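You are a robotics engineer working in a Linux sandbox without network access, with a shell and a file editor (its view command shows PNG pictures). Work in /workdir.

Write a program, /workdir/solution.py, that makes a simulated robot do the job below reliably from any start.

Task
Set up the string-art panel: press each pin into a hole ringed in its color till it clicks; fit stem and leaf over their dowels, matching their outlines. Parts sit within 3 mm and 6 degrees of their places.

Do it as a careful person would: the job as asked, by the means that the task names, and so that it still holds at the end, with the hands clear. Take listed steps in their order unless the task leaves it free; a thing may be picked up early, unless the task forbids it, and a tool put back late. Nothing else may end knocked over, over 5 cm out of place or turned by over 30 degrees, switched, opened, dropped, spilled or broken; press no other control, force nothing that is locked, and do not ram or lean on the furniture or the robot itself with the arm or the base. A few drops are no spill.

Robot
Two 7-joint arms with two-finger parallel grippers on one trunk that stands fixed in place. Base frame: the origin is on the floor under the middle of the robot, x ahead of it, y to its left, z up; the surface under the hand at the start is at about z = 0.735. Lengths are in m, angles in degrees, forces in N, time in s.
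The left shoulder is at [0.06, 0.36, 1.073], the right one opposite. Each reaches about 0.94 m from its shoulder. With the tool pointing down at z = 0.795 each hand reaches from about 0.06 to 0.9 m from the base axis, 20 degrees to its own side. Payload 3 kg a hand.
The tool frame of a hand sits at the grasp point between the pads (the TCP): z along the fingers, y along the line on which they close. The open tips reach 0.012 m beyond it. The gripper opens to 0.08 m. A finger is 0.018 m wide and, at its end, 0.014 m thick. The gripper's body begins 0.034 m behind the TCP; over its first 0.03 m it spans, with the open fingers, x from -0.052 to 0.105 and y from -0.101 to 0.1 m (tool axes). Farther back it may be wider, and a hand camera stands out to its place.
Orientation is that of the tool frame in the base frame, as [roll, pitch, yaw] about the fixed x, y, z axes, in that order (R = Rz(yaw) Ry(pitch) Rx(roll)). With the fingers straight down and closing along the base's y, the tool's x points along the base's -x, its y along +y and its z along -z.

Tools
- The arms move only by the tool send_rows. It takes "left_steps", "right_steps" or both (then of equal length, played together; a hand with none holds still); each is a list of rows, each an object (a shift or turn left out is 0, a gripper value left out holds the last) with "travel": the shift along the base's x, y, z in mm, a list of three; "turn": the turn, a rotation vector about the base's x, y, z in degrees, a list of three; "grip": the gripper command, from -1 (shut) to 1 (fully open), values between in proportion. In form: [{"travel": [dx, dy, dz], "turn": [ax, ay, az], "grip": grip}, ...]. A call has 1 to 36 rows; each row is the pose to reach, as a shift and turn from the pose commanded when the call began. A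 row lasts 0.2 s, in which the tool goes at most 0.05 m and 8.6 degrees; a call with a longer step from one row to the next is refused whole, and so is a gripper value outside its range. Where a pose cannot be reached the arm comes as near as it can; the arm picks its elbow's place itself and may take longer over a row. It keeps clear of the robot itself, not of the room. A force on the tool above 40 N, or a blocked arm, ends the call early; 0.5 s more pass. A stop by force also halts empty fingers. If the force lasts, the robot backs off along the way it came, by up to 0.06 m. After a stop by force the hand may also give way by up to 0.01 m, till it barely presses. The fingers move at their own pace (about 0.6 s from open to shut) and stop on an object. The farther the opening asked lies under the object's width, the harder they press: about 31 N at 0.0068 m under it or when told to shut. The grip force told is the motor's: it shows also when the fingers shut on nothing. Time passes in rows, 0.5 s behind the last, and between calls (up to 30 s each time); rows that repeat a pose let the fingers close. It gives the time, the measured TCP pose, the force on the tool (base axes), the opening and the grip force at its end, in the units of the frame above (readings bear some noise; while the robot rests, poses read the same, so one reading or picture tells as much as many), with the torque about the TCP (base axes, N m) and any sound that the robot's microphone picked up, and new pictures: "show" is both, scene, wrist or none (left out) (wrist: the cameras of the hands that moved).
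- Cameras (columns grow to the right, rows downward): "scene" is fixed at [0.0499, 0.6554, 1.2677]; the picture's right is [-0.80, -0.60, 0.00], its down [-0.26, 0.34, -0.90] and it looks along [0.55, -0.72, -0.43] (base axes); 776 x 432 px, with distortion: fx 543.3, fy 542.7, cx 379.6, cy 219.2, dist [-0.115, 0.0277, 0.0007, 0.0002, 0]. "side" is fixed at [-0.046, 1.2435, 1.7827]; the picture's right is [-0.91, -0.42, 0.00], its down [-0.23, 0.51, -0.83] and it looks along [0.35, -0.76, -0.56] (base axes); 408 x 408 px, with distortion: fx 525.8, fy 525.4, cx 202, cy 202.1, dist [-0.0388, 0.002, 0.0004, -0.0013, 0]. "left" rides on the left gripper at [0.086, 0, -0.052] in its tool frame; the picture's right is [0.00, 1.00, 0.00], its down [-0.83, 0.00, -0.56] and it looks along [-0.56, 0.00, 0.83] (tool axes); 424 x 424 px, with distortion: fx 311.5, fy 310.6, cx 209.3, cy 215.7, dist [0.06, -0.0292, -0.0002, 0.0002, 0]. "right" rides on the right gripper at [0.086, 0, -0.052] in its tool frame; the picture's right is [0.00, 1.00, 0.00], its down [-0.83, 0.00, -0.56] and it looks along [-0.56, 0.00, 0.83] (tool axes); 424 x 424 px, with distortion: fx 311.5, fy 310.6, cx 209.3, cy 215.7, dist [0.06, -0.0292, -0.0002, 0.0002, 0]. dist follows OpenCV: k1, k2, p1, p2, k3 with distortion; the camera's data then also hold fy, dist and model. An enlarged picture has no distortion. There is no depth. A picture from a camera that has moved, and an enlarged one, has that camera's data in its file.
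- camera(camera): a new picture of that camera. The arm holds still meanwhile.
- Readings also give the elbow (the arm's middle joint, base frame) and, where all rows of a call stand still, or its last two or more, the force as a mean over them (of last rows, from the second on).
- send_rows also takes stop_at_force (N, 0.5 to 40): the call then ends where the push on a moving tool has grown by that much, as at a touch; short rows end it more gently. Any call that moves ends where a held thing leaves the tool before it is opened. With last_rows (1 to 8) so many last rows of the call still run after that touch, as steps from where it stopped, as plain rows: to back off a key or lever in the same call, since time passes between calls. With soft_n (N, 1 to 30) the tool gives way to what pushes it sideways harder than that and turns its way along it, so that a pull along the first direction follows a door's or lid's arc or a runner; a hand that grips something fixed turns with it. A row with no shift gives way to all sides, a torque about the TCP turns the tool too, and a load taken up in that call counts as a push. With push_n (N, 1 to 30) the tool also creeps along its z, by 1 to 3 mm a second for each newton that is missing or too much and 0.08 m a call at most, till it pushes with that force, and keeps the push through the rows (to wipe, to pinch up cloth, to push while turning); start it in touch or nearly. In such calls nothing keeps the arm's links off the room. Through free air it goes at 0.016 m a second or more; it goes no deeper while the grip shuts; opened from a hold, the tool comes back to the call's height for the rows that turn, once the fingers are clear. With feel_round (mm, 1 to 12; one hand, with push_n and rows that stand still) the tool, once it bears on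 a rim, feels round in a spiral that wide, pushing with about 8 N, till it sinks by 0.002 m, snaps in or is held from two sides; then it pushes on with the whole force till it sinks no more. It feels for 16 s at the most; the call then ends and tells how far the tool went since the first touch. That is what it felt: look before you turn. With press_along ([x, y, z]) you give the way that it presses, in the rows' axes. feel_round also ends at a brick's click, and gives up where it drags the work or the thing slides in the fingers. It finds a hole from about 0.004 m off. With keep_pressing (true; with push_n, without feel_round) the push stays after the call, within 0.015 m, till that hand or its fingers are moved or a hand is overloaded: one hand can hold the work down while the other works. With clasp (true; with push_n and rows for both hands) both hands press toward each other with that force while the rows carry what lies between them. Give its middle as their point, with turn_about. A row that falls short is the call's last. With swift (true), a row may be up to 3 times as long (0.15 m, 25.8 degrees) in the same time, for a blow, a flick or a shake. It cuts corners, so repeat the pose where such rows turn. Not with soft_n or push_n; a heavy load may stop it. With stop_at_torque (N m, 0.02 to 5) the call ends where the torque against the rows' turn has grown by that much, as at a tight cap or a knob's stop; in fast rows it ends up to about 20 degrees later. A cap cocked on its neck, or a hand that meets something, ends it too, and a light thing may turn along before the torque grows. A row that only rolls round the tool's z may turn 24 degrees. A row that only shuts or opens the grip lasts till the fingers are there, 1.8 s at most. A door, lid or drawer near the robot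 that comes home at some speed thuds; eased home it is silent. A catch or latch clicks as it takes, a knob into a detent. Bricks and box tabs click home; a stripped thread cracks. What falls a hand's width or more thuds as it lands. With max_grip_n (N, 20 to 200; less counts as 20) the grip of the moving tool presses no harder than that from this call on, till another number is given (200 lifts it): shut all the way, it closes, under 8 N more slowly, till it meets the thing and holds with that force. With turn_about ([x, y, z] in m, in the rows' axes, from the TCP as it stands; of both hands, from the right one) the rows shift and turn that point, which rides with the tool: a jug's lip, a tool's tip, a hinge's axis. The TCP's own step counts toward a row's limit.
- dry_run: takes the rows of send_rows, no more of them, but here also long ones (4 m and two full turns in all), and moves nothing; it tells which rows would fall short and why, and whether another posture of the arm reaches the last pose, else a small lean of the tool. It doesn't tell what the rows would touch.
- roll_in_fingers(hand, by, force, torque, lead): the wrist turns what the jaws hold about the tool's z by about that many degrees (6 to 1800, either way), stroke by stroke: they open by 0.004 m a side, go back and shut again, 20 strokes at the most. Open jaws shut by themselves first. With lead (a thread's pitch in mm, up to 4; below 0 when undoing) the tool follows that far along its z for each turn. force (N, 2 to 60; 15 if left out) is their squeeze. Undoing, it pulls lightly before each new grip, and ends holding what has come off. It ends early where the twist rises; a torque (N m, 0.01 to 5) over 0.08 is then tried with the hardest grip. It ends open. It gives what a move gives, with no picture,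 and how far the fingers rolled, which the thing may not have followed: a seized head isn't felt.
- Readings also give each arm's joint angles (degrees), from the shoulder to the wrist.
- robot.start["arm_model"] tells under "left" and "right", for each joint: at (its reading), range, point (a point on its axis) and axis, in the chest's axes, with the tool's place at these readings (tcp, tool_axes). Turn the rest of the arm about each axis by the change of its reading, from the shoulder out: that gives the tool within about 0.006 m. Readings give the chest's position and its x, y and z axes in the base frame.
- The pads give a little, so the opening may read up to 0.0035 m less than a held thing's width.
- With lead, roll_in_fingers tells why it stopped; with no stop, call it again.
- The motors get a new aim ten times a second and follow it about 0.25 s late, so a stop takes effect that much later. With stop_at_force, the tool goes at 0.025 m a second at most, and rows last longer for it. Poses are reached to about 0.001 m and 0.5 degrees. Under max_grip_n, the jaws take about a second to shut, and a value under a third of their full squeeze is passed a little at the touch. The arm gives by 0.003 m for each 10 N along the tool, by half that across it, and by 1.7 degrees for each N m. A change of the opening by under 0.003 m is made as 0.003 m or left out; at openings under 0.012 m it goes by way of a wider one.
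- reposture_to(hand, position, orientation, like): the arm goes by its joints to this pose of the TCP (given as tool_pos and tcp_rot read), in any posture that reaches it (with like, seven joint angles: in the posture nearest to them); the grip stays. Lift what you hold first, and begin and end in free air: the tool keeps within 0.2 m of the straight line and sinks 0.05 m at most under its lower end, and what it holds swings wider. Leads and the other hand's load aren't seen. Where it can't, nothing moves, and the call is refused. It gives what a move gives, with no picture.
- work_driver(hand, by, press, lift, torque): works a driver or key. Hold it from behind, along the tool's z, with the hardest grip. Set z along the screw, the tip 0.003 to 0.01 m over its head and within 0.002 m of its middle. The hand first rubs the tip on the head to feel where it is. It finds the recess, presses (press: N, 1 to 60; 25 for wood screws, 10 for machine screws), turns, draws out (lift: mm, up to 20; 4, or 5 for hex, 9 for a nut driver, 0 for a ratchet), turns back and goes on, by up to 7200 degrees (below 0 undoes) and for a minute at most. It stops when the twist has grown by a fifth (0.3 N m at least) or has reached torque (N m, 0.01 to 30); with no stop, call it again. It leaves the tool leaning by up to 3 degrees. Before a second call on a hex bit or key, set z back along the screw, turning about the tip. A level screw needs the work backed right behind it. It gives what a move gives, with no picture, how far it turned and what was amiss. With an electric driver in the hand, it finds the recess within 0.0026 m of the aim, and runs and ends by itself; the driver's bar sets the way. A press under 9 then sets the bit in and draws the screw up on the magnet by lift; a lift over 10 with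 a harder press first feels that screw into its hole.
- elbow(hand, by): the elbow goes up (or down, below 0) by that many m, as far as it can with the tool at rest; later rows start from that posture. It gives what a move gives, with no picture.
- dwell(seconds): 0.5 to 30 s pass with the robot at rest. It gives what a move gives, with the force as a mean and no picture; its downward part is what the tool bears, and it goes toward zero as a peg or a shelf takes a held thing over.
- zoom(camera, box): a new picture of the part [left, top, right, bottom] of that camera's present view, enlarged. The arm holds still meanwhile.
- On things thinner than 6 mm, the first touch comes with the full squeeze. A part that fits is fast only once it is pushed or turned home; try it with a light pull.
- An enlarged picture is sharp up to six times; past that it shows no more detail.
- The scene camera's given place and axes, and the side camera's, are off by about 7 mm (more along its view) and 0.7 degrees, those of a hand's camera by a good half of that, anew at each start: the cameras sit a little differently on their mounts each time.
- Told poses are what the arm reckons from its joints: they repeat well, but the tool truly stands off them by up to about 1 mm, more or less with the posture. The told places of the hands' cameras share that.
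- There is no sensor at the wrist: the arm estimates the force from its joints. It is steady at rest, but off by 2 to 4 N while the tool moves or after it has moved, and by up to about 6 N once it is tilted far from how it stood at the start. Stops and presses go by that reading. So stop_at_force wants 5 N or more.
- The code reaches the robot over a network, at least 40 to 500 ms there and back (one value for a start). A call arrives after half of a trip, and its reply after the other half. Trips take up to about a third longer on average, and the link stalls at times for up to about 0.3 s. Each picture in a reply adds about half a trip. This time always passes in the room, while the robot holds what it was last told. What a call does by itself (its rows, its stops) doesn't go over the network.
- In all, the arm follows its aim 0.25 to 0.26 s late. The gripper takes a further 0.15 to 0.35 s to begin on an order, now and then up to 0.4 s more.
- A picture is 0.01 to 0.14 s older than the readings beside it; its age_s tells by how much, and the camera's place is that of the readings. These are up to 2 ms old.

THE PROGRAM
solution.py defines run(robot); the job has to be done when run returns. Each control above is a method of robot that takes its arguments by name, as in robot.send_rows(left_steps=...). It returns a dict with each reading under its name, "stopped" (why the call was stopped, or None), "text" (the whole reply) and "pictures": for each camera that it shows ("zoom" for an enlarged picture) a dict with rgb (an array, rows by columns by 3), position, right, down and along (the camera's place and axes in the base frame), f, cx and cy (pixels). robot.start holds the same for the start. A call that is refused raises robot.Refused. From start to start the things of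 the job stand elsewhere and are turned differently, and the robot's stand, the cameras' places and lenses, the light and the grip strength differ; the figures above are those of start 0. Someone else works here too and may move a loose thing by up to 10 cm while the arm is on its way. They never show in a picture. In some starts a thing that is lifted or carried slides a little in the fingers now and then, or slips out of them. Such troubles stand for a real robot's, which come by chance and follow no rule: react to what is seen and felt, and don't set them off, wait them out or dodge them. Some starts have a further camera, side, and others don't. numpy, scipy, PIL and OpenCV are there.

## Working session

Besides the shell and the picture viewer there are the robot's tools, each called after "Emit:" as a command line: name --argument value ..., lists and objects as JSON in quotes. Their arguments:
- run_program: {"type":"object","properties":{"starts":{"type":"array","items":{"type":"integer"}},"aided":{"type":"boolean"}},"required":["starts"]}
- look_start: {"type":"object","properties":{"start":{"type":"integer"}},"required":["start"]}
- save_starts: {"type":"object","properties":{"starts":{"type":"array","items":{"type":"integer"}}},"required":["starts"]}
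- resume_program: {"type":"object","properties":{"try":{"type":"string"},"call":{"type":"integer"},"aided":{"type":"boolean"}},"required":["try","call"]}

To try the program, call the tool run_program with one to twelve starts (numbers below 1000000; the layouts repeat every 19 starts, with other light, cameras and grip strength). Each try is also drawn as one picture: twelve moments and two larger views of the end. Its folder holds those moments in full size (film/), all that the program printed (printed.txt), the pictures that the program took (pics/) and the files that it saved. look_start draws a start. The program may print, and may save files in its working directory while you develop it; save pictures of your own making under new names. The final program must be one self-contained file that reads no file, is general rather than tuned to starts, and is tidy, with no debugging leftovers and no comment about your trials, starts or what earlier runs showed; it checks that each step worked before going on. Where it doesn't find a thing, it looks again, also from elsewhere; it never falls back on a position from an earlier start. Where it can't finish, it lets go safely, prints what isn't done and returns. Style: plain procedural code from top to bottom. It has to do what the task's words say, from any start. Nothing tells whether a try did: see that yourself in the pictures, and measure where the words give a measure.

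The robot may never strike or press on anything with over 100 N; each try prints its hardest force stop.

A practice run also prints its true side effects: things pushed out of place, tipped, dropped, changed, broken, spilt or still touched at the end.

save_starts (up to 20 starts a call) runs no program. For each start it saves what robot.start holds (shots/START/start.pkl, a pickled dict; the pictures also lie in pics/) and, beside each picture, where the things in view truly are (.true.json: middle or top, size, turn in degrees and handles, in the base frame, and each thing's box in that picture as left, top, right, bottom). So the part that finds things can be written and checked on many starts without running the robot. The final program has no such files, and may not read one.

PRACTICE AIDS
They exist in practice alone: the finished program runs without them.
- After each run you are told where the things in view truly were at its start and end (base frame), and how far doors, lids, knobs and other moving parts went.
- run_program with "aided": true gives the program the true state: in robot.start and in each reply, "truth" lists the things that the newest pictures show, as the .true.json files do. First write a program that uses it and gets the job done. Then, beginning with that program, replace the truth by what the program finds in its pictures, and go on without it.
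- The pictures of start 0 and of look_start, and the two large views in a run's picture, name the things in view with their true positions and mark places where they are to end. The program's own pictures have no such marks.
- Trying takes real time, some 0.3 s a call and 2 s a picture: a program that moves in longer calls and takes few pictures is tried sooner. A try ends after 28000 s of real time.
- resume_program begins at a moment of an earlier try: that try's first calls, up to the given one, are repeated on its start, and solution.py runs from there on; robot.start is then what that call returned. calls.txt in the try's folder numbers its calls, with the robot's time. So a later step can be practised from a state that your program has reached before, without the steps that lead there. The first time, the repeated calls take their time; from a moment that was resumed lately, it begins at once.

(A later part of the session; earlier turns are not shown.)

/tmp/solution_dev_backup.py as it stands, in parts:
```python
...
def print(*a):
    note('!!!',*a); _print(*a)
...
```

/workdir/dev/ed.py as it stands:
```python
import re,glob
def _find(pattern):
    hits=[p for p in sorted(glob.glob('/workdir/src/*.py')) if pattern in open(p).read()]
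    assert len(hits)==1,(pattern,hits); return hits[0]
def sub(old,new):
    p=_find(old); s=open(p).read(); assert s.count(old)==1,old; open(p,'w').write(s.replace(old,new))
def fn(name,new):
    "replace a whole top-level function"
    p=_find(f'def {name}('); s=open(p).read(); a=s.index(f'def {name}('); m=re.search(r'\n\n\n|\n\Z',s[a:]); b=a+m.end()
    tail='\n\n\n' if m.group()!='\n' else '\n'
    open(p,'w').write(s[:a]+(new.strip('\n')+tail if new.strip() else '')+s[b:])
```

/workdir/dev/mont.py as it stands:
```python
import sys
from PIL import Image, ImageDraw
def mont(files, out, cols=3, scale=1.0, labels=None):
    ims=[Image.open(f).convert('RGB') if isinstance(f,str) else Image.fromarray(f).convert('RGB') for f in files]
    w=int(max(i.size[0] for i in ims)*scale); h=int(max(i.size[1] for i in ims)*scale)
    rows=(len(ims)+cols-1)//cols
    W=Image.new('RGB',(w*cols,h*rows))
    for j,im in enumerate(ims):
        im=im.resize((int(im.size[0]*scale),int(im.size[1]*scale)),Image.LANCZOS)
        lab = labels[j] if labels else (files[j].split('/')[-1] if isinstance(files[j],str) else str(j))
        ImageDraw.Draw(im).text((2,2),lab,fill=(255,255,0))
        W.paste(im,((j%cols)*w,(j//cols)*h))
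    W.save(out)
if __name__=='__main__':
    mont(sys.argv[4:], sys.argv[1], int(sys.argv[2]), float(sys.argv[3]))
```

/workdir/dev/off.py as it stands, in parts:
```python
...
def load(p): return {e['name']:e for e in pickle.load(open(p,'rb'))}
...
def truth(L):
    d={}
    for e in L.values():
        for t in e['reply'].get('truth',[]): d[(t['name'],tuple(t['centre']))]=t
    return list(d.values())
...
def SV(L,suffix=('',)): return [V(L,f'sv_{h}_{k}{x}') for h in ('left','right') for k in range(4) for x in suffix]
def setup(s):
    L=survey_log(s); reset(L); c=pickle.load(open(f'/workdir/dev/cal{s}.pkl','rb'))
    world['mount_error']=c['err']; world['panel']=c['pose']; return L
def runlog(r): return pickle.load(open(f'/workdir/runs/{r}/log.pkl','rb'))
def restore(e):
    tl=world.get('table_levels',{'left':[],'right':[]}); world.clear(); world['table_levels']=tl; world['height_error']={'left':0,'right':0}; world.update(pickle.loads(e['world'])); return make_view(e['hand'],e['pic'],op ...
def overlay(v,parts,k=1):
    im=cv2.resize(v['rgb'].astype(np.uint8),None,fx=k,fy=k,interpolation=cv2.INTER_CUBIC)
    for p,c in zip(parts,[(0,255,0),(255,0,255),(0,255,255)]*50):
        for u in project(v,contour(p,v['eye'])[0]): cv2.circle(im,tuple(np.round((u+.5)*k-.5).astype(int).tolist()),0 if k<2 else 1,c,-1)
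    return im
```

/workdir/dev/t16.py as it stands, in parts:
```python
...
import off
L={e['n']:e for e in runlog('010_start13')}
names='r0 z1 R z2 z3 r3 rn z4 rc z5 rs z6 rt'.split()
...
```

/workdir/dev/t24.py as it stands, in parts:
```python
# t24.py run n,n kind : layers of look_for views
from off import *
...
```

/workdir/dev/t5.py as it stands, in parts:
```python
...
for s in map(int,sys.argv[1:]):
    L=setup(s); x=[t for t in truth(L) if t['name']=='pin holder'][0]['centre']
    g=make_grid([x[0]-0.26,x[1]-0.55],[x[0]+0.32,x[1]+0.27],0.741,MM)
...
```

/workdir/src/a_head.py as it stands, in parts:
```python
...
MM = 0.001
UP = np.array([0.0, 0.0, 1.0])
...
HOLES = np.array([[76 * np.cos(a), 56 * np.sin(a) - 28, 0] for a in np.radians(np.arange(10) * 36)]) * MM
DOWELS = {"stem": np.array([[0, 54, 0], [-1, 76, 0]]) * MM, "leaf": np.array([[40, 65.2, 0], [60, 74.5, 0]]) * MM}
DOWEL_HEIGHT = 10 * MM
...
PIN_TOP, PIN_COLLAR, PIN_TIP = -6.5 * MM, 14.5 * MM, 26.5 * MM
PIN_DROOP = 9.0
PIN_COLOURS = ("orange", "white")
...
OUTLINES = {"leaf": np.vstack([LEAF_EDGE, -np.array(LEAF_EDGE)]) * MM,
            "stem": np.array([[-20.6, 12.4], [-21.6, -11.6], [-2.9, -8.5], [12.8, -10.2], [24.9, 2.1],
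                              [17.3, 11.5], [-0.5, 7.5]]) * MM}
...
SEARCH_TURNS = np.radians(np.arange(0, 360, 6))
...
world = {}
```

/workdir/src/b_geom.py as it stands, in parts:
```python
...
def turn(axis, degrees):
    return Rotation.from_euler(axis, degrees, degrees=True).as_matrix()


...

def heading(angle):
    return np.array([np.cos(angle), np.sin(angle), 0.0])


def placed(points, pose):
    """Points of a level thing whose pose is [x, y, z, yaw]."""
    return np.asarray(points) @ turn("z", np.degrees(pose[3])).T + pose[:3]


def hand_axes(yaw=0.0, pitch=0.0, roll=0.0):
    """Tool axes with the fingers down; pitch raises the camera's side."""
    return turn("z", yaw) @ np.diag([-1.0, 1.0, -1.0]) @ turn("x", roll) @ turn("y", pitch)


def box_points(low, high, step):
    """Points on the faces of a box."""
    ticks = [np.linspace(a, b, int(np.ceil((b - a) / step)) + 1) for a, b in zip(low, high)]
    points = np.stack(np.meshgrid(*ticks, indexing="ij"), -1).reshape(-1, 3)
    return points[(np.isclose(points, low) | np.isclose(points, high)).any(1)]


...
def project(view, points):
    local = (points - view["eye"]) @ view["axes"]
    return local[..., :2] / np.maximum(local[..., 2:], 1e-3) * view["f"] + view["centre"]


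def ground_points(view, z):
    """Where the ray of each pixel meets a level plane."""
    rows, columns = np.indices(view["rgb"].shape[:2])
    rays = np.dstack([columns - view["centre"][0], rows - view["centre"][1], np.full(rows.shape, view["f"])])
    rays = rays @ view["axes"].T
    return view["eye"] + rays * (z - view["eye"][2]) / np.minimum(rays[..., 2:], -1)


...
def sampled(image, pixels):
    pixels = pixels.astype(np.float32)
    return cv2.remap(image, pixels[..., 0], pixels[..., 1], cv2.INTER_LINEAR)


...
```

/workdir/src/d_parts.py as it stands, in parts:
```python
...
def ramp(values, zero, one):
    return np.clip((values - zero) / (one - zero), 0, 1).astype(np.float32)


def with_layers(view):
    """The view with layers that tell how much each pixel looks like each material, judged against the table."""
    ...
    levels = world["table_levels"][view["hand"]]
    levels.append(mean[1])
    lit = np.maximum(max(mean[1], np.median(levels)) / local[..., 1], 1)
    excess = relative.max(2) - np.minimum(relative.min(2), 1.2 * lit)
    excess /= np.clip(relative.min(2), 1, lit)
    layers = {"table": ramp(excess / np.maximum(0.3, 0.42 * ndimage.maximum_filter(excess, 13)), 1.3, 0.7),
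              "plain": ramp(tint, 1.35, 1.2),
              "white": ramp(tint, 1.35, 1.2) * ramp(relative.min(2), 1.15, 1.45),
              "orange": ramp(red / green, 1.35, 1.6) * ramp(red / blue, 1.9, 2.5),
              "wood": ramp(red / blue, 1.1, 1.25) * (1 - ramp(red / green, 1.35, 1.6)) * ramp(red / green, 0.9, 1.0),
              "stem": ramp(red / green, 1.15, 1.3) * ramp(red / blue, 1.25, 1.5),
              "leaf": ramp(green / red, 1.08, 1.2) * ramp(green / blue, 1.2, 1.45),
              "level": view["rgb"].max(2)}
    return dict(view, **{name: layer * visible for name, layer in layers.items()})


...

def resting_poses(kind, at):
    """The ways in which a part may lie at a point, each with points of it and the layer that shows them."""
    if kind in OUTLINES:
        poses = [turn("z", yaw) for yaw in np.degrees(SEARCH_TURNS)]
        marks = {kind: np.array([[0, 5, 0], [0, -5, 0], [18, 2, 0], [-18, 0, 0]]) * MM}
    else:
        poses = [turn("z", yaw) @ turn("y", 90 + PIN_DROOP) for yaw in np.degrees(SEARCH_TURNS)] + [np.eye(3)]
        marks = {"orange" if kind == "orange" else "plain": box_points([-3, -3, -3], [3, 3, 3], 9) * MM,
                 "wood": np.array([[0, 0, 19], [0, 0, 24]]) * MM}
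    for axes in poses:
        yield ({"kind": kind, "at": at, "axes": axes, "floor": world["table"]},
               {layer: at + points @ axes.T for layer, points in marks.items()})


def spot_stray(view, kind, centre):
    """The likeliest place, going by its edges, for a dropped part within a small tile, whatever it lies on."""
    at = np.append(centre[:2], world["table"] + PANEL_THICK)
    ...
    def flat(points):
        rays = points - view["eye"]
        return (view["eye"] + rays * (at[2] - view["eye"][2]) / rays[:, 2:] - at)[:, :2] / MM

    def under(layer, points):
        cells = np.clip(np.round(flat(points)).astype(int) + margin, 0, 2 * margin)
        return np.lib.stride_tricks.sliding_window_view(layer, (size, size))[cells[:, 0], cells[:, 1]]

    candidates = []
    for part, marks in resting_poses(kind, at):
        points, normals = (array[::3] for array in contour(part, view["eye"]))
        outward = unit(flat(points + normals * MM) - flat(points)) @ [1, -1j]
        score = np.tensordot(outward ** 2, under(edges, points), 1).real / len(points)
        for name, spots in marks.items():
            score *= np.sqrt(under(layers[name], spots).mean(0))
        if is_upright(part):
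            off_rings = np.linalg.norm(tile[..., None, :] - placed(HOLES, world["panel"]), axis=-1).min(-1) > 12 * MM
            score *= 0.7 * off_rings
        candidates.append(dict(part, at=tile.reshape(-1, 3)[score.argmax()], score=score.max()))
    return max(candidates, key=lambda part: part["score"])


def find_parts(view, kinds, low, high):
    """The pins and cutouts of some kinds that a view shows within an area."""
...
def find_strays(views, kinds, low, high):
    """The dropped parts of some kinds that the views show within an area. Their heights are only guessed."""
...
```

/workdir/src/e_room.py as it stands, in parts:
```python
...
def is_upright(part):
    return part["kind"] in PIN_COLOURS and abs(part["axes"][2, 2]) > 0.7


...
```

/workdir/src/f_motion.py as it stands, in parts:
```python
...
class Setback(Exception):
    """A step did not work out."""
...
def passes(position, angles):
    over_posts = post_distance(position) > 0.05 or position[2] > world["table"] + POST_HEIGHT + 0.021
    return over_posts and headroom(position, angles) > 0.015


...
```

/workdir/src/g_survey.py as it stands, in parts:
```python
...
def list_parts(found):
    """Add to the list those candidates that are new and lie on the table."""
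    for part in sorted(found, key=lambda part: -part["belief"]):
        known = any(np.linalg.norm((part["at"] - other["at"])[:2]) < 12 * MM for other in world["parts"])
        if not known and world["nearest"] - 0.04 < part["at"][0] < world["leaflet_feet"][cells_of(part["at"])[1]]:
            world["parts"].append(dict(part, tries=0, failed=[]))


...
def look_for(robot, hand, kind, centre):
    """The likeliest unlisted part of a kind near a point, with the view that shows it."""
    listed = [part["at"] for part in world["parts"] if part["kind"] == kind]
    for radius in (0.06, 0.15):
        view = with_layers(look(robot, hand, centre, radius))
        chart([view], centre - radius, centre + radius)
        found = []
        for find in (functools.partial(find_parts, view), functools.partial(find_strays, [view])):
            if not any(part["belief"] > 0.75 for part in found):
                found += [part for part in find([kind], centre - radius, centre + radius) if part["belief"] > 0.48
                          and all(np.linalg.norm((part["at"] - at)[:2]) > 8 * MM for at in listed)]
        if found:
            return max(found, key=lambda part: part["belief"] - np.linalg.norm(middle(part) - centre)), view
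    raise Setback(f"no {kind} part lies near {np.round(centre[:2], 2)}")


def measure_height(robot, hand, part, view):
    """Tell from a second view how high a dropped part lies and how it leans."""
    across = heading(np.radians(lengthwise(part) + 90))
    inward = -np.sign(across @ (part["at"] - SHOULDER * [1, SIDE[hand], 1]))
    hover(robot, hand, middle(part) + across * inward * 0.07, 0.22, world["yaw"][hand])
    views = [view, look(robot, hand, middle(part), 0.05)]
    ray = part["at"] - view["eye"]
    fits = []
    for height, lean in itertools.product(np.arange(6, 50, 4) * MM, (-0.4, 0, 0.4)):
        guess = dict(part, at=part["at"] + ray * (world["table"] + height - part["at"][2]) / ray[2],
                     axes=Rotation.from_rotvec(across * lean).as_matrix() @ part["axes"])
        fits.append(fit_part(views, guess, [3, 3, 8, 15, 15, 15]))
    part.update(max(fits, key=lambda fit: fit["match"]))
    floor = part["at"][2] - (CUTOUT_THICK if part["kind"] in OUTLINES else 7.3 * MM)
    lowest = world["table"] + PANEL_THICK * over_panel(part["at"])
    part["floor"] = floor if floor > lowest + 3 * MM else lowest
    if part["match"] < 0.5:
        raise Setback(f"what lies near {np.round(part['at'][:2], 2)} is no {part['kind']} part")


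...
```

View /tmp/a.png

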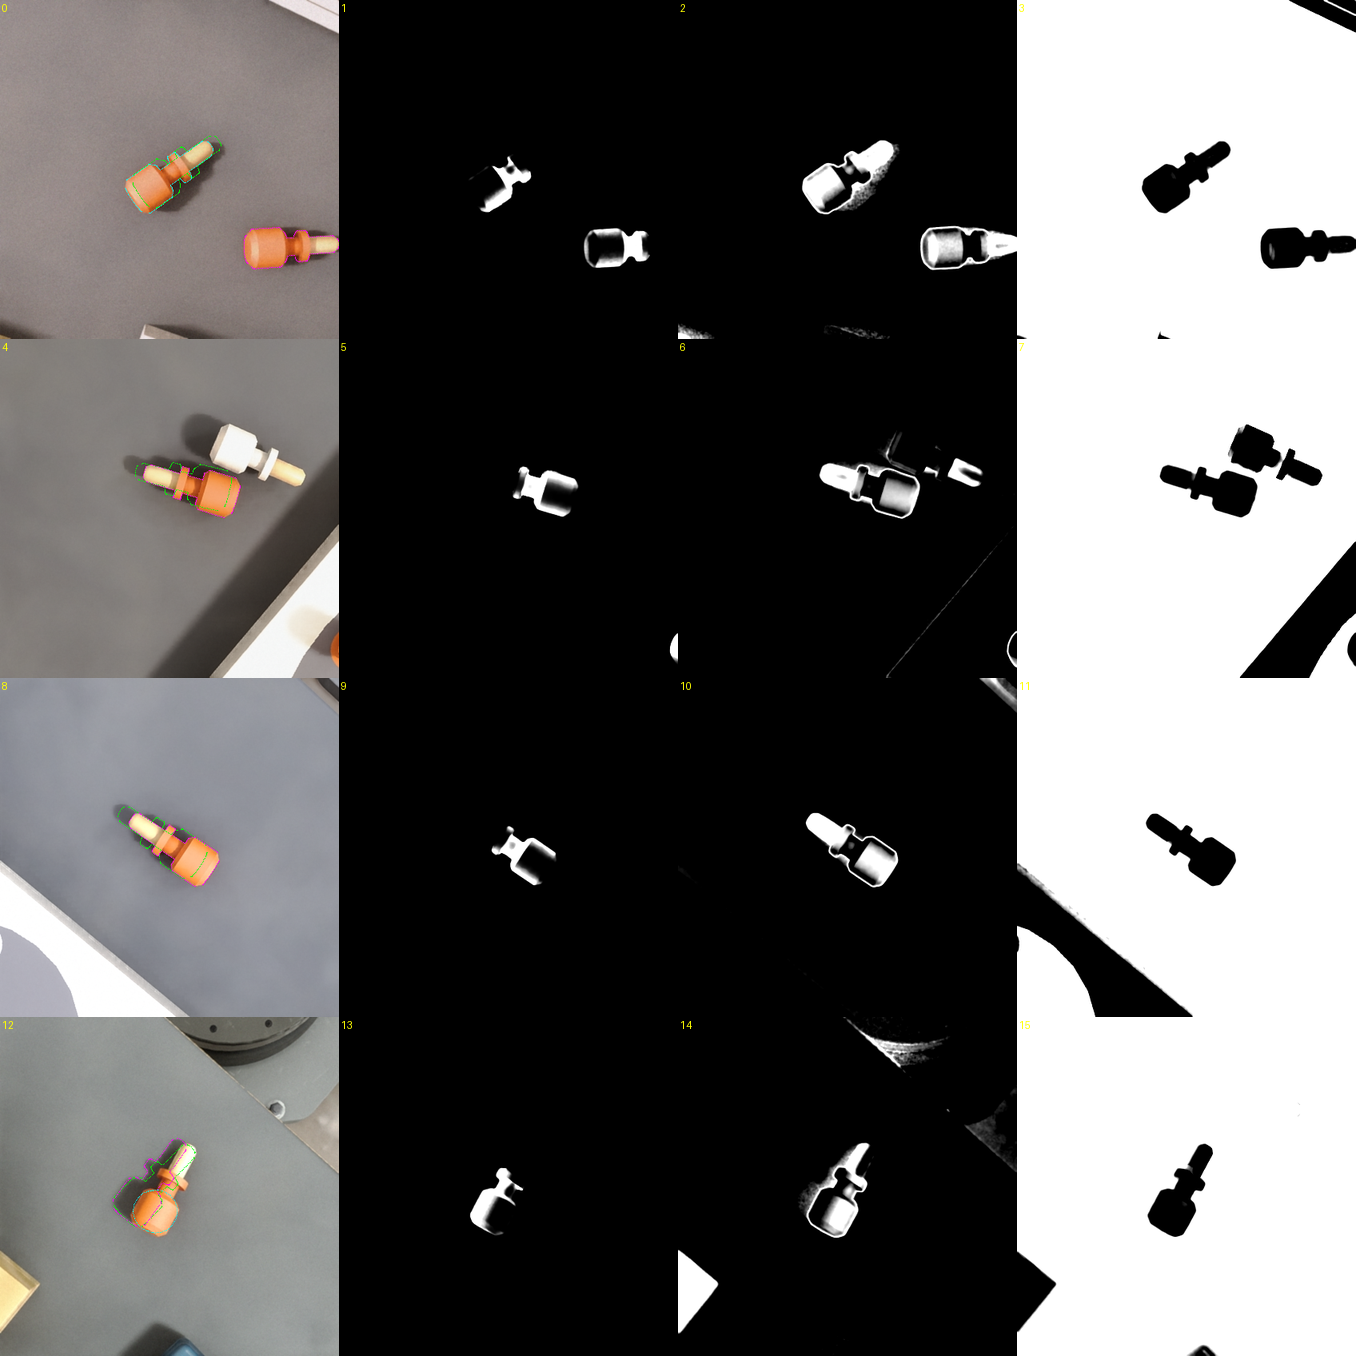

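```bash
cd /workdir/dev; cat > t25.py <<'E'
from off import *
src=open('/workdir/src/d_parts.py').read().replace('"level": view["rgb"].max(2)}','"level": view["rgb"].max(2),"R":red,"G":green,"B":blue}')
exec(src)
rows=[]
def take(v,p,tag,what):
    for name,pts in what.items():
        P=p['at']+(pts*MM)@p['axes'].T
        px=project(v,P)[None]
        if px.min()<3 or px.max()>420: continue
        c=np.stack([sampled(v[k].astype(np.float32),px)[0] for k in 'RGB'],1)
        raw=sampled(v['rgb'],px)[0]
        for a,b in zip(c,raw):
            if a.min()>0: rows.append((name if name!='head' else p['kind'],tag,*a,*b))
head=box_points([-3,-3,-3],[3,3,3],9); shank=np.array([[0,0,19],[0,0,21],[0,0,23.]])
for r in ['014_start20','014_start29','017_start29','014_start19','014_start26','017_start30','017_start31','017_start33','010_start13','008_start5','007_start0']:
    try: L=runlog(r)
    except: continue
    for e in L:
        if ('look_for' in e['who'] or e['who'].endswith('inspect/look')) and e.get('fits') and (e['n']<590 or r!='017_start29'):
            P=[f[2] for f in e['fits'] if f[2]['match']>0.9 and not is_upright(f[2])]
            if not P: continue
            v=restore(e); world.setdefault('nearest',world['panel'][0]-0.2); v=with_layers(v)
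            for p in P[:2]:
                take(v,p,'c'+r[9:],{'head':head,'shank':shank} if p['kind'] in PIN_COLOURS else {'head':np.array([[0,5,0],[0,-5,0],[18,2,0],[-18,0,0.]])})
for s in range(19):
    L=setup(s); world['nearest']=world['panel'][0]-0.2
    for v in SV(L)[::2]:
        v=with_layers(v); c=v['eye']+v['axes'][:,2]*(v['eye'][2]-0.735)
        for p in find_parts(v,['orange','white','stem'],c-0.2,c+0.2):
            if p['belief']>0.7 and not is_upright(p):
                take(v,p,'s%d'%s,{'head':head,'shank':shank} if p['kind'] in PIN_COLOURS else {'head':np.array([[0,5,0],[0,-5,0],[18,2,0],[-18,0,0.]])})
        for t in truth(L):
            if t['name'] in('pin holder','pumpkin plaque'): take(v,dict(at=np.array(t['centre'])+[0,0,.01],axes=np.eye(3),kind='holder' if 'holder' in t['name'] else 'plaque'),'s%d'%s,{'head':head})
pickle.dump(rows,open('/tmp/colours.pkl','wb'))
E
export OMP_NUM_THREADS=1 OPENBLAS_NUM_THREADS=1; time python3 t25.py; cat > t26.py <<'E'
import pickle,numpy as np,cv2
rows=pickle.load(open('/tmp/colours.pkl','rb'))
col={'orange':(0,120,255),'shank':(0,200,0),'white':(200,200,200),'stem':(255,0,0),'holder':(255,0,255),'plaque':(255,255,0)}
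ims=[]
for t in 'sc':
  for mode in (0,1):
    im=np.zeros((600,700,3),np.uint8)
    for k in range(14):
        cv2.line(im,(k*50,0),(k*50,600),(50,50,50)); cv2.line(im,(0,k*50),(700,k*50),(50,50,50))
        cv2.putText(im,'%.2f'%(0.75+k*0.25),(k*50,595),0,0.35,(255,255,255)); cv2.putText(im,'%.2f'%((0.9+k*0.125) if mode==0 else k*0.1-0.2),(0,600-k*50),0,0.35,(255,255,255))
    for n,tag,r,g,b,*_ in rows:
        if tag[0]==t:
            y=(r/g-0.9)*400 if mode==0 else ((r-g)/max(r-b,0.01)+0.2)*500
            cv2.circle(im,(int((r/b-0.75)*200),int(np.clip(600-y,-9,999))),1,col[n],-1)
    ims.append(im)
cv2.imwrite('/tmp/a.png',np.vstack([np.hstack(ims[:2]),np.hstack(ims[2:])]))
E
python3 t26.py
```

```text
real	1m22.073s
user	1m19.836s
sys	0m2.547s
Traceback (most recent call last):
  File "/workdir/dev/t26.py", line 14, in <module>
    cv2.circle(im,(int((r/b-0.75)*200),int(np.clip(600-y,-9,999))),1,col[n],-1)
                                                                     ~~~^^^
KeyError: 'leaf'
```

View /tmp/a.png

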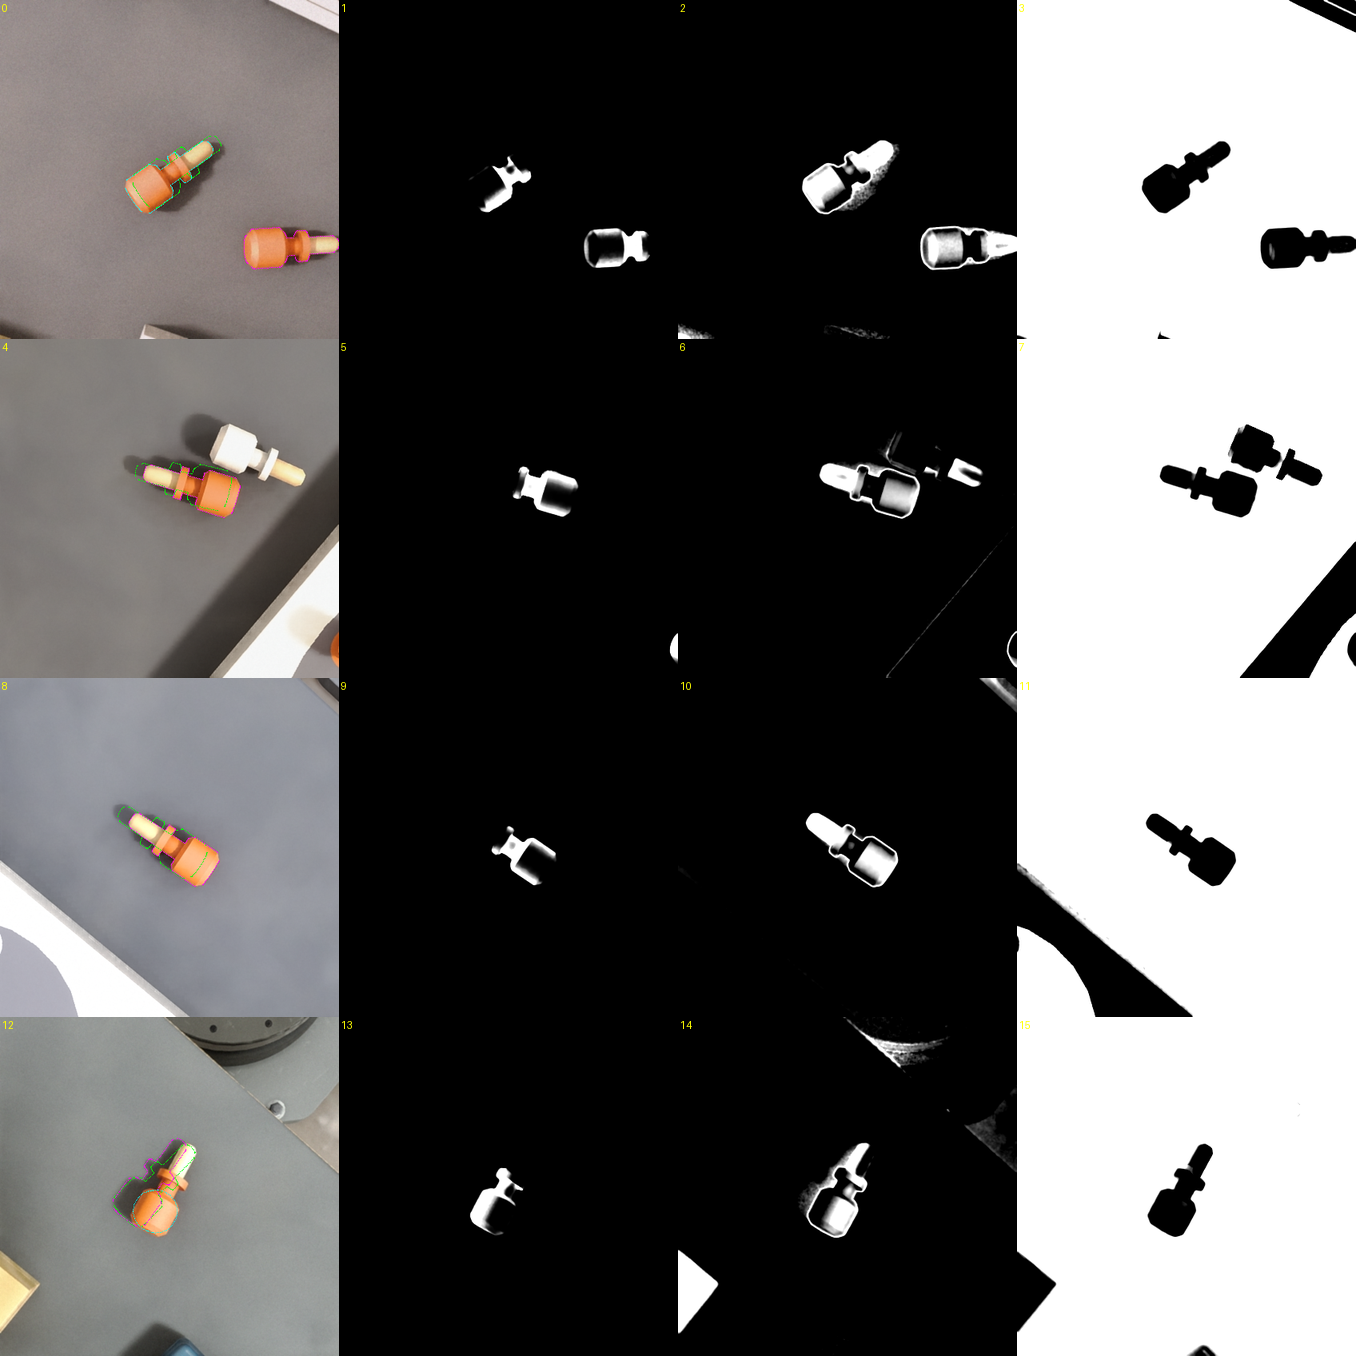

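```bash
cd /workdir/dev; sed -i "s/col={/col={'leaf':(0,255,255),/" t26.py; python3 t26.py
```

```text
(no output)
```

View /tmp/a.png

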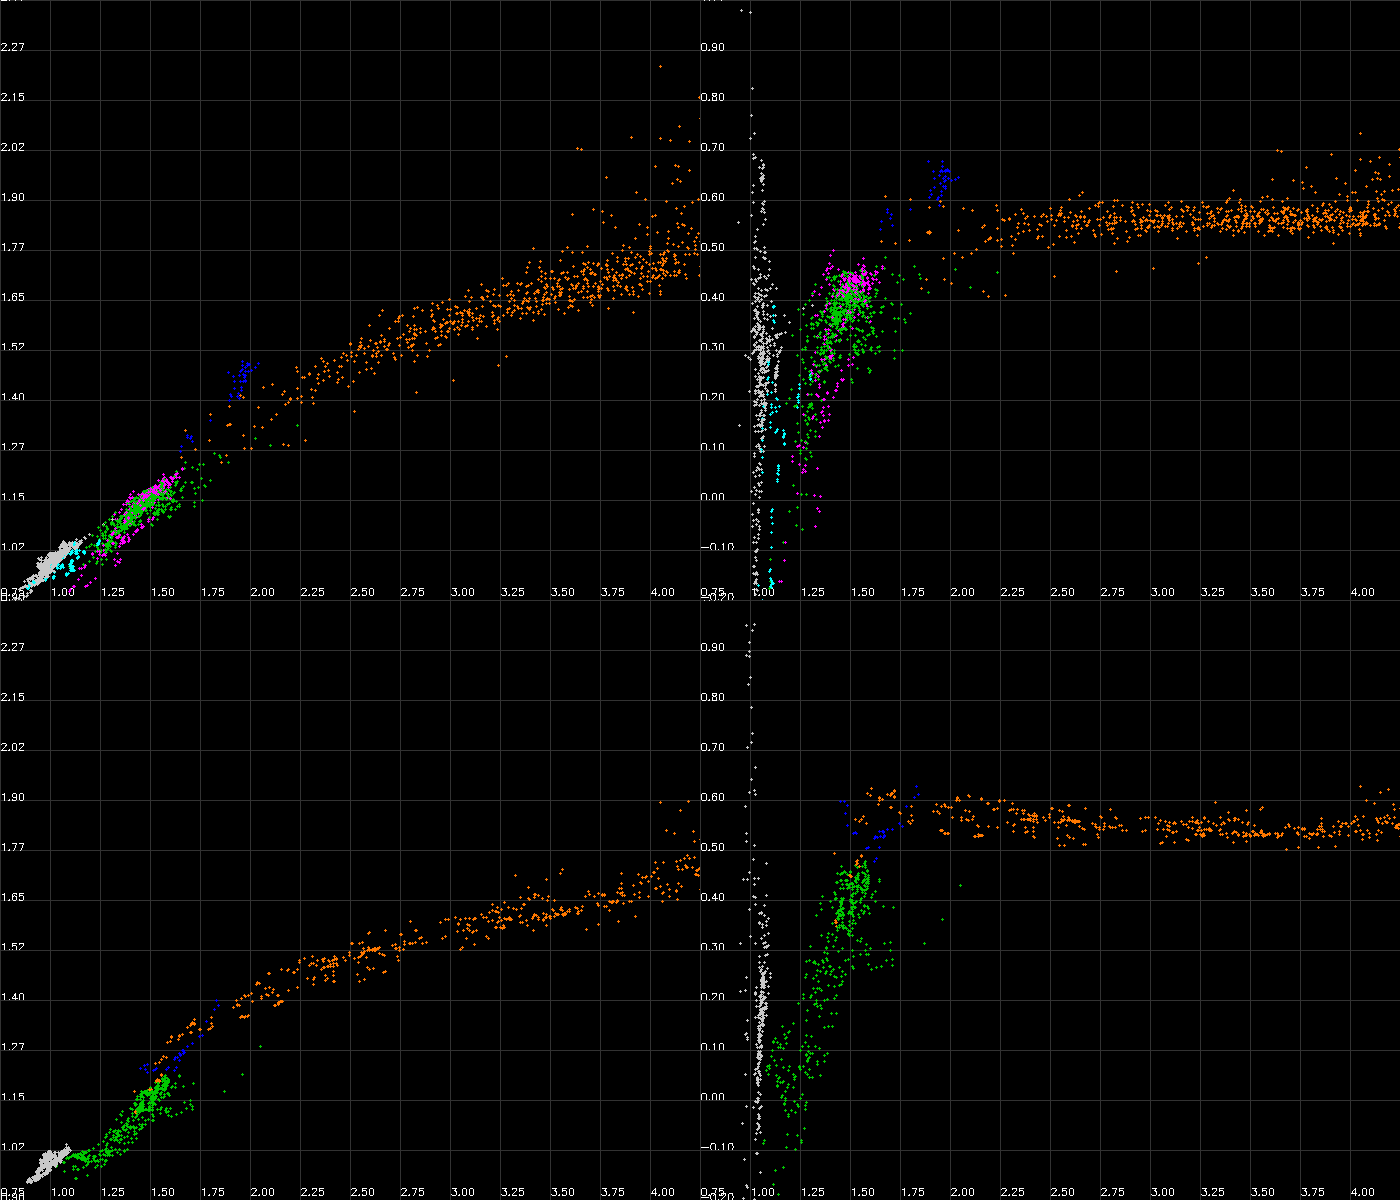

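```bash
cd /workdir/dev; cp -r ../src /tmp/src_before; python3 - <<'E'
from ed import *
sub('''              "orange": ramp(red / green, 1.35, 1.6) * ramp(red / blue, 1.9, 2.5),
              "wood": ramp(red / blue, 1.1, 1.25) * (1 - ramp(red / green, 1.35, 1.6)) * ramp(red / green, 0.9, 1.0),
              "stem": ramp(red / green, 1.15, 1.3) * ramp(red / blue, 1.25, 1.5),
''','''              "orange": ramp(red / green, 1.2, 1.33) * ramp(red / blue, 1.4, 1.7),
              "wood": ramp(red / blue, 1.07, 1.19) * ramp(red / green, 1.45, 1.27) * ramp(red / green, 0.9, 0.98),
              "stem": ramp(red / green, 1.12, 1.23) * ramp(red / blue, 1.2, 1.42),
''')
fn('resting_poses','''
def resting_poses(kind, at):
    """The ways in which a part may lie or stand at a point, each with points of it and the layer that shows them."""
    if kind in OUTLINES:
        marks = {kind: np.array([[0, 5, 0], [0, -5, 0], [18, 2, 0], [-18, 0, 0]])}
        poses = [(at, turn("z", yaw), marks) for yaw in np.degrees(SEARCH_TURNS)]
    else:
        marks = {"orange" if kind == "orange" else "plain": box_points([-3, -3, -3], [3, 3, 3], 9),
                 "wood": np.array([[0, 0, 19], [0, 0, 24]])}
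        poses = [(at, turn("z", yaw) @ turn("y", 90 + PIN_DROOP), marks) for yaw in np.degrees(SEARCH_TURNS)]
        poses += [(at, np.eye(3), marks),
                  (at + UP * PIN_COLLAR, hand_axes(), {kind: box_points([-2, -2, -6], [2, 2, -6], 2)})]
    for origin, axes, marks in poses:
        yield ({"kind": kind, "at": origin, "axes": axes, "floor": world["table"]},
               {layer: origin + points @ axes.T * MM for layer, points in marks.items()})
''')
sub('''    candidates = []
    for part, marks in resting_poses(kind, at):''','''    dowels = placed(np.vstack(list(DOWELS.values())), world["panel"])
    for x, y in flat(np.vstack([dowels, dowels + UP * DOWEL_HEIGHT])) + len(grid) // 2:
        cv2.circle(layers["wood"], (round(y), round(x)), 5, 0, -1)
    candidates = []
    for part, marks in resting_poses(kind, at):''')
sub('''            off_rings = np.linalg.norm(tile[..., None, :] - placed(HOLES, world["panel"]), axis=-1).min(-1) > 12 * MM
            score *= 0.7 * off_rings
        candidates.append(dict(part, at=tile.reshape(-1, 3)[score.argmax()], score=score.max()))''',
'''            score *= 0.7 * (distance_to(tile, fixed_posts()) > 9 * MM)
        candidates.append(dict(part, at=part["at"] - at + tile.reshape(-1, 3)[score.argmax()], score=score.max()))''')
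fn('post_distance','''
def fixed_posts():
    """Where the dowels and the pins that are already set stand."""
    if world["panel"] is None:
        return []
    holes = sorted(world["filled"] | set(world["unpressed"]))
    return list(placed(np.vstack([HOLES[holes], *DOWELS.values()]), world["panel"]))


def post_distance(points, but=None):
    """How far points are from the nearest dowel, or pin that stands or lies above the table."""
    pins = [part for part in world["parts"] if part["kind"] in PIN_COLOURS and part is not but
            and part["at"][2] > world["table"] + 14 * MM and part["belief"] > 0.55]
    return distance_to(points, fixed_posts() + [pin["at"] + pin["axes"][:, 2] * z * MM
                                                for pin in pins for z in (0, 10, 20)])
''')
sub('''def heading(angle):''','''def distance_to(points, others):
    """How far each point is from the nearest of the others, as seen from above."""
    return np.linalg.norm(points[..., None, :2] - np.reshape(others, (-1, 3))[:, :2], axis=-1).min(-1, initial=1)


def heading(angle):''')
sub('''        known = any(np.linalg.norm((part["at"] - other["at"])[:2]) < 12 * MM for other in world["parts"])
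''','''        known = distance_to(part["at"], [other["at"] for other in world["parts"]]) < 12 * MM
''')
sub('''                found += [part for part in find([kind], centre - radius, centre + radius) if part["belief"] > 0.48
                          and all(np.linalg.norm((part["at"] - at)[:2]) > 8 * MM for at in listed)]''',
'''                found += [part for part in find([kind], centre - radius, centre + radius)
                          if part["belief"] > 0.48 and distance_to(part["at"], listed) > 8 * MM]''')
sub('''    if part["match"] < 0.5:
        raise Setback(f"what lies''','''    is_fixed = part["kind"] in PIN_COLOURS and distance_to(part["at"], fixed_posts()) < 7 * MM
    if part["match"] < 0.6 or is_fixed:
        raise Setback(f"what lies''')
E
cat > t27.py <<'E'
# replay look_for views: beliefs of both detectors
from off import *
for r in sys.argv[1:]:
    L=runlog(r); out=[]
    for e in L:
        if 'look_for' in e['who'] and (e['n']<664 or r!='017_start29'):
            v=restore(e); v=with_layers(v); g=ground_points(v,world['table']+0.007); c=g[212,212]; R=0.06 if np.linalg.norm(g[212,0]-c)<0.1 else 0.15
            kind=e['fits'][0][2]['kind'] if e.get('fits') else 'white'
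            A=find_parts(v,[kind],c-R,c+R); B=find_strays([v],[kind],c-R,c+R)
            f=lambda P:','.join('%.2f%s'%(p['belief'],'^' if p['axes'][2,2]>0.7 and kind in PIN_COLOURS else 'v' if is_upright(p) else '') for p in sorted(P,key=lambda p:-p['belief'])[:3] if p['belief']>0.35)
            out.append('%d%s[%s|%s]'%(e['n'],kind[0],f(A),f(B)))
    print(r,' '.join(out))
E
export OMP_NUM_THREADS=1 OPENBLAS_NUM_THREADS=1; (python3 t27.py 017_start29 017_start30 017_start31 017_start33 > /tmp/o1 2>&1 & python3 t27.py 014_start19 014_start20 014_start26 014_start29 >/tmp/o2 2>&1; wait); cat /tmp/o1 /tmp/o2
```

```text
017_start29 43w[0.99,0.99|0.71] 67w[|] 68o[0.99,0.97,0.96|0.84,0.81,0.74] 119w[|] 120o[0.98|0.81,0.60v,0.55v] 131o[0.97|0.81,0.64v] 133o[0.93|0.76,0.62] 188w[0.93|0.72] 238o[0.97,0.97|0.75,0.71] 272w[1.00|0.79] 324w[1.00,1.00,1.00|0.74,0.67] 340w[1.00,1.00|0.80] 377o[0.67|0.58] 378o[0.95|0.76,0.72] 393o[0.98|0.87,0.86] 395o[0.99|0.73,0.68] 448o[0.97|0.73] 461o[0.79|] 509w[0.92|0.74,0.73v,0.67] 524w[0.90|0.76,0.68] 575w[|] 576w[0.97|0.72,0.46^,0.39] 578w[0.92|0.71,0.54] 599w[|0.82v,0.50^] 600w[|0.81v,0.70^,0.44v] 624w[|] 625w[|0.68v,0.64v,0.44v] 627w[|] 628w[|0.59v,0.43,0.36^] 630w[|] 631w[|0.71v,0.64v,0.39v] 654w[|] 655w[|0.69v,0.63v,0.42v] 657w[|] 658w[|0.55v,0.51v,0.45] 660w[|] 661w[|0.69v,0.64v,0.61v]
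017_start30 45w[0.96|0.74] 97o[0.89|] 133w[0.94|0.70,0.48] 180o[0.93|0.66,0.64] 216o[0.89|0.69,0.64] 255w[0.98,0.66|0.78,0.55,0.46] 269w[0.97,0.97|0.73,0.56] 320o[0.76|] 321o[0.98|0.77,0.53] 335o[0.97|0.82,0.79] 337o[0.91,0.91|0.71] 377w[0.88|] 430w[0.94,0.94|0.71,0.61] 444w[1.00|0.89,0.86] 446w[0.96|0.79,0.77] 498o[0.85|0.70] 512o[0.94|0.73] 564s[0.98|0.94,0.93,0.91] 595l[0.66|0.90,0.89,0.89]
017_start31 43w[0.95|0.76,0.73] 81o[0.97,0.91|0.73,0.73,0.69] 114o[0.96|0.69,0.51] 152o[0.98|0.70,0.68] 187o[0.96|0.75] 223w[0.95|0.70,0.52] 272o[0.92|0.69] 310w[0.97|0.70,0.55] 360w[0.99,0.99|0.72] 374w[0.99|0.76,0.74] 407w[0.92,0.92|0.69] 420w[0.93|0.65,0.58] 469s[0.98|0.93,0.93,0.90] 498l[0.79|0.92,0.91,0.84]
017_start33 44w[0.96|0.66] 83o[0.92|0.63,0.62] 132o[0.96|0.75] 168w[0.98|0.73,0.68] 215w[1.00|0.71,0.57] 252o[0.86|0.72,0.56] 267o[0.91|0.76,0.62] 269o[0.92|0.75,0.57] 306w[0.94,0.94|0.70,0.57] 319w[0.92|0.70] 331o[0.84,0.61|0.37v,0.35^] 348o[0.95|0.78,0.74] 400o[1.00|0.68] 415o[0.92,0.92|0.75] 431o[0.98,0.98|0.69] 468w[0.84|0.71,0.67] 483w[0.90|0.68] 519w[|] 520w[0.93|0.79,0.51,0.43v] 522w[0.90|0.73,0.57] 561s[0.86|0.91,0.90,0.88] 592l[0.71|0.90,0.88,0.83]
014_start19 44w[0.95|0.70] 81w[0.94|0.70] 113o[0.84|0.69,0.69] 151w[1.00|0.74] 184o[0.96|0.74,0.50] 216w[0.96|0.72] 251o[0.98,0.78|0.79,0.75,0.74] 291w[0.89|0.70,0.67] 305w[0.94|0.76] 340o[0.91,0.91|0.69,0.65] 355o[0.94|0.73] 385o[0.91|0.65] 399o[0.91|0.74,0.69] 453s[0.91|0.94,0.93,0.93] 482l[0.80|0.94,0.93,0.91] 525l[0.69|0.90,0.80] 566l[0.71|0.91,0.91,0.68] 610l[0.69|0.93,0.72] 655l[0.70|0.92,0.73]
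014_start20 43w[1.00,1.00|0.69,0.35] 99o[0.94|0.73,0.67] 152o[0.79|0.61,0.59] 190o[1.00v|] 200w[0.94|0.72] 234w[0.99|0.72] 268o[0.96|0.70] 321o[0.83|0.63,0.56] 374w[0.98|0.72,0.72] 388w[1.00,1.00|0.74] 398w[0.97,0.97|0.80] 400w[0.93,0.93,0.93|0.77,0.77] 453w[0.94,0.94|0.70] 464w[0.91|0.77,0.70] 478w[0.97,0.97|0.71] 512o[|0.74] 514o[|0.70,0.70,0.69v] 530o[0.96,0.96|0.74] 568s[0.98|0.97,0.91,0.91] 596l[0.51|0.88,0.88,0.87] 640l[0.53|0.88,0.88,0.88] 680l[0.52|0.87,0.86,0.85] 724l[0.51|0.87,0.85,0.84]
014_start26 43o[0.97|0.72,0.71] 100w[1.00,1.00,1.00|0.77,0.77] 154w[0.99|0.78,0.75] 192o[0.90|0.67,0.49] 224w[0.91|0.77,0.71] 231w[|] 232w[0.98|0.82] 234w[1.00|0.74,0.68] 290o[0.79|0.62] 325w[0.95|0.70,0.53] 340w[0.93|0.71] 376o[0.93|0.67,0.61] 391o[0.95|0.74,0.73] 427o[0.93|0.72] 442o[0.90,0.90,0.90|0.79] 498w[0.94,0.94|0.74,0.69] 513w[0.97,0.97,0.97|0.76] 551s[0.97|0.93,0.93,0.92] 580l[0.74|0.93,0.92,0.91] 625l[0.61|0.89,0.87,0.87]
014_start29 43w[0.98,0.98|0.75] 100o[0.62,0.58|0.58] 101o[0.98,0.96,0.94|0.84,0.80,0.70] 156w[|] 157o[0.98|0.79,0.59v,0.55v] 210w[0.90|0.71] 267o[0.98|0.79,0.73] 300w[1.00|0.76,0.65] 335o[0.76|0.64] 351o[1.00|0.87,0.87] 354o[0.95,0.95|0.72,0.66] 413w[1.00,1.00|0.78,0.68] 427w[1.00,1.00,1.00|0.77] 462o[0.98|0.72] 475w[|0.41^] 476o[0.91|0.80,0.47] 478w[|] 479o[0.97|0.81,0.65v,0.46v] 532w[0.95|0.73,0.67,0.65v] 540w[0.95|0.73v,0.68,0.68] 548w[0.92|0.71,0.69v,0.67] 556w[0.93|0.73,0.71,0.69v] 564w[0.93|0.73v,0.73,0.69] 572w[0.94|0.75,0.74v,0.70] 602w[0.89|0.71,0.65,0.64v] 610w[0.84|0.72v,0.64,0.64] 618w[0.87|0.72v,0.63,0.63] 626w[0.85|0.69v,0.66,0.61] 634w[0.85|0.71v,0.66,0.66] 642w[0.83|0.75v,0.66,0.63] 671w[0.86|0.70v,0.67,0.64] 679w[0.94|0.71,0.71,0.71v] 687w[0.94|0.72v,0.69,0.69] 695w[0.93|0.71v,0.70,0.69] 703w[0.95|0.76,0.74v,0.72] 711w[0.94|0.73,0.69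,0.66v] 740w[0.96|0.74,0.74,0.64v] 754w[1.00|0.87,0.82,0.74] 763w[|] 764w[|0.62v] 768s[0.91|0.92,0.90,0.82] 798l[0.76|0.91,0.91,0.91]
```

```bash
cd /workdir/dev; cat > t28.py <<'E'
from off import *
ims=[]
for a in sys.argv[1:]:
    r,n,kind=a.split(':')
    e=[e for e in runlog(r) if e['n']==int(n)][0]
    v=with_layers(restore(e)); g=ground_points(v,world['table']+0.007); c=g[212,212]; R=0.06 if np.linalg.norm(g[212,0]-c)<0.1 else 0.15
    P=[p for p in find_strays([v],[kind],c-R,c+R) if p['belief']>0.45 and (is_upright(p) or kind=='leaf')]
    for p in P: print(a,(p['at']*1000).round(0),p['axes'][:,2].round(2),'m %.2f s %.2f b %.2f'%(p['match'],p['score'],p['belief']))
    ims+=[overlay(v,P)]+([np.dstack([v[kind]*255]*3).astype(np.uint8)] if kind=='leaf' else [])
mont(ims,'/tmp/a.png',4,1)
E
python3 t28.py 017_start29:120:orange 017_start29:131:orange 017_start29:509:white 017_start29:625:white 017_start29:600:white 017_start29:661:white 014_start29:764:white 014_start20:514:orange 014_start20:596:leaf 017_start30:595:leaf
```

```text
017_start29:120:orange [ 519. -199.  765.] [ 0.04 -0.38 -0.92] m 0.81 s 0.47 b 0.55
017_start29:120:orange [602. -80. 766.] [ 0.38 -0.07 -0.92] m 1.00 s 0.36 b 0.60
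017_start29:131:orange [603. -79. 772.] [ 0.25  0.03 -0.97] m 1.00 s 0.41 b 0.64
017_start29:509:white [643. -60. 772.] [-0.14 -0.18 -0.97] m 0.98 s 0.55 b 0.73
017_start29:625:white [ 637. -116.  769.] [-0.02 -0.02 -1.  ] m 0.96 s 0.50 b 0.68
017_start29:625:white [647. -68. 765.] [-0.38  0.16 -0.91] m 1.00 s 0.40 b 0.64
017_start29:600:white [ 641. -118.  770.] [-0.01 -0.01 -1.  ] m 1.00 s 0.65 b 0.81
017_start29:600:white [642. -65. 758.] [ 0.03 -0.02  1.  ] m 1.00 s 0.49 b 0.70
017_start29:661:white [ 637. -115.  766.] [ 0.03 -0.02 -1.  ] m 0.96 s 0.41 b 0.61
017_start29:661:white [ 637. -115.  766.] [ 0.03 -0.02 -1.  ] m 0.95 s 0.52 b 0.69
017_start29:661:white [646. -69. 768.] [-0.29  0.21 -0.93] m 1.00 s 0.40 b 0.64
014_start29:764:white [634. -63. 765.] [ 0.37 -0.16 -0.92] m 1.00 s 0.39 b 0.62
014_start20:514:orange [454. -16. 773.] [-0.22 -0.03 -0.98] m 1.00 s 0.48 b 0.69
014_start20:596:leaf [ 542. -272.  748.] [0.01 0.01 1.  ] m 1.00 s 0.76 b 0.87
014_start20:596:leaf [ 542. -272.  748.] [0.01 0.01 1.  ] m 1.00 s 0.77 b 0.88
014_start20:596:leaf [ 542. -272.  748.] [0.01 0.01 1.  ] m 1.00 s 0.77 b 0.88
014_start20:596:leaf [ 542. -272.  748.] [0.01 0.01 1.  ] m 1.00 s 0.73 b 0.85
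017_start30:595:leaf [ 775. -319.  748.] [-0.    0.01  1.  ] m 1.00 s 0.82 b 0.90
017_start30:595:leaf [ 775. -319.  748.] [-0.    0.01  1.  ] m 1.00 s 0.80 b 0.89
017_start30:595:leaf [ 775. -319.  748.] [0.   0.01 1.  ] m 1.00 s 0.80 b 0.89
017_start30:595:leaf [ 775. -319.  748.] [0.   0.01 1.  ] m 1.00 s 0.80 b 0.89
```

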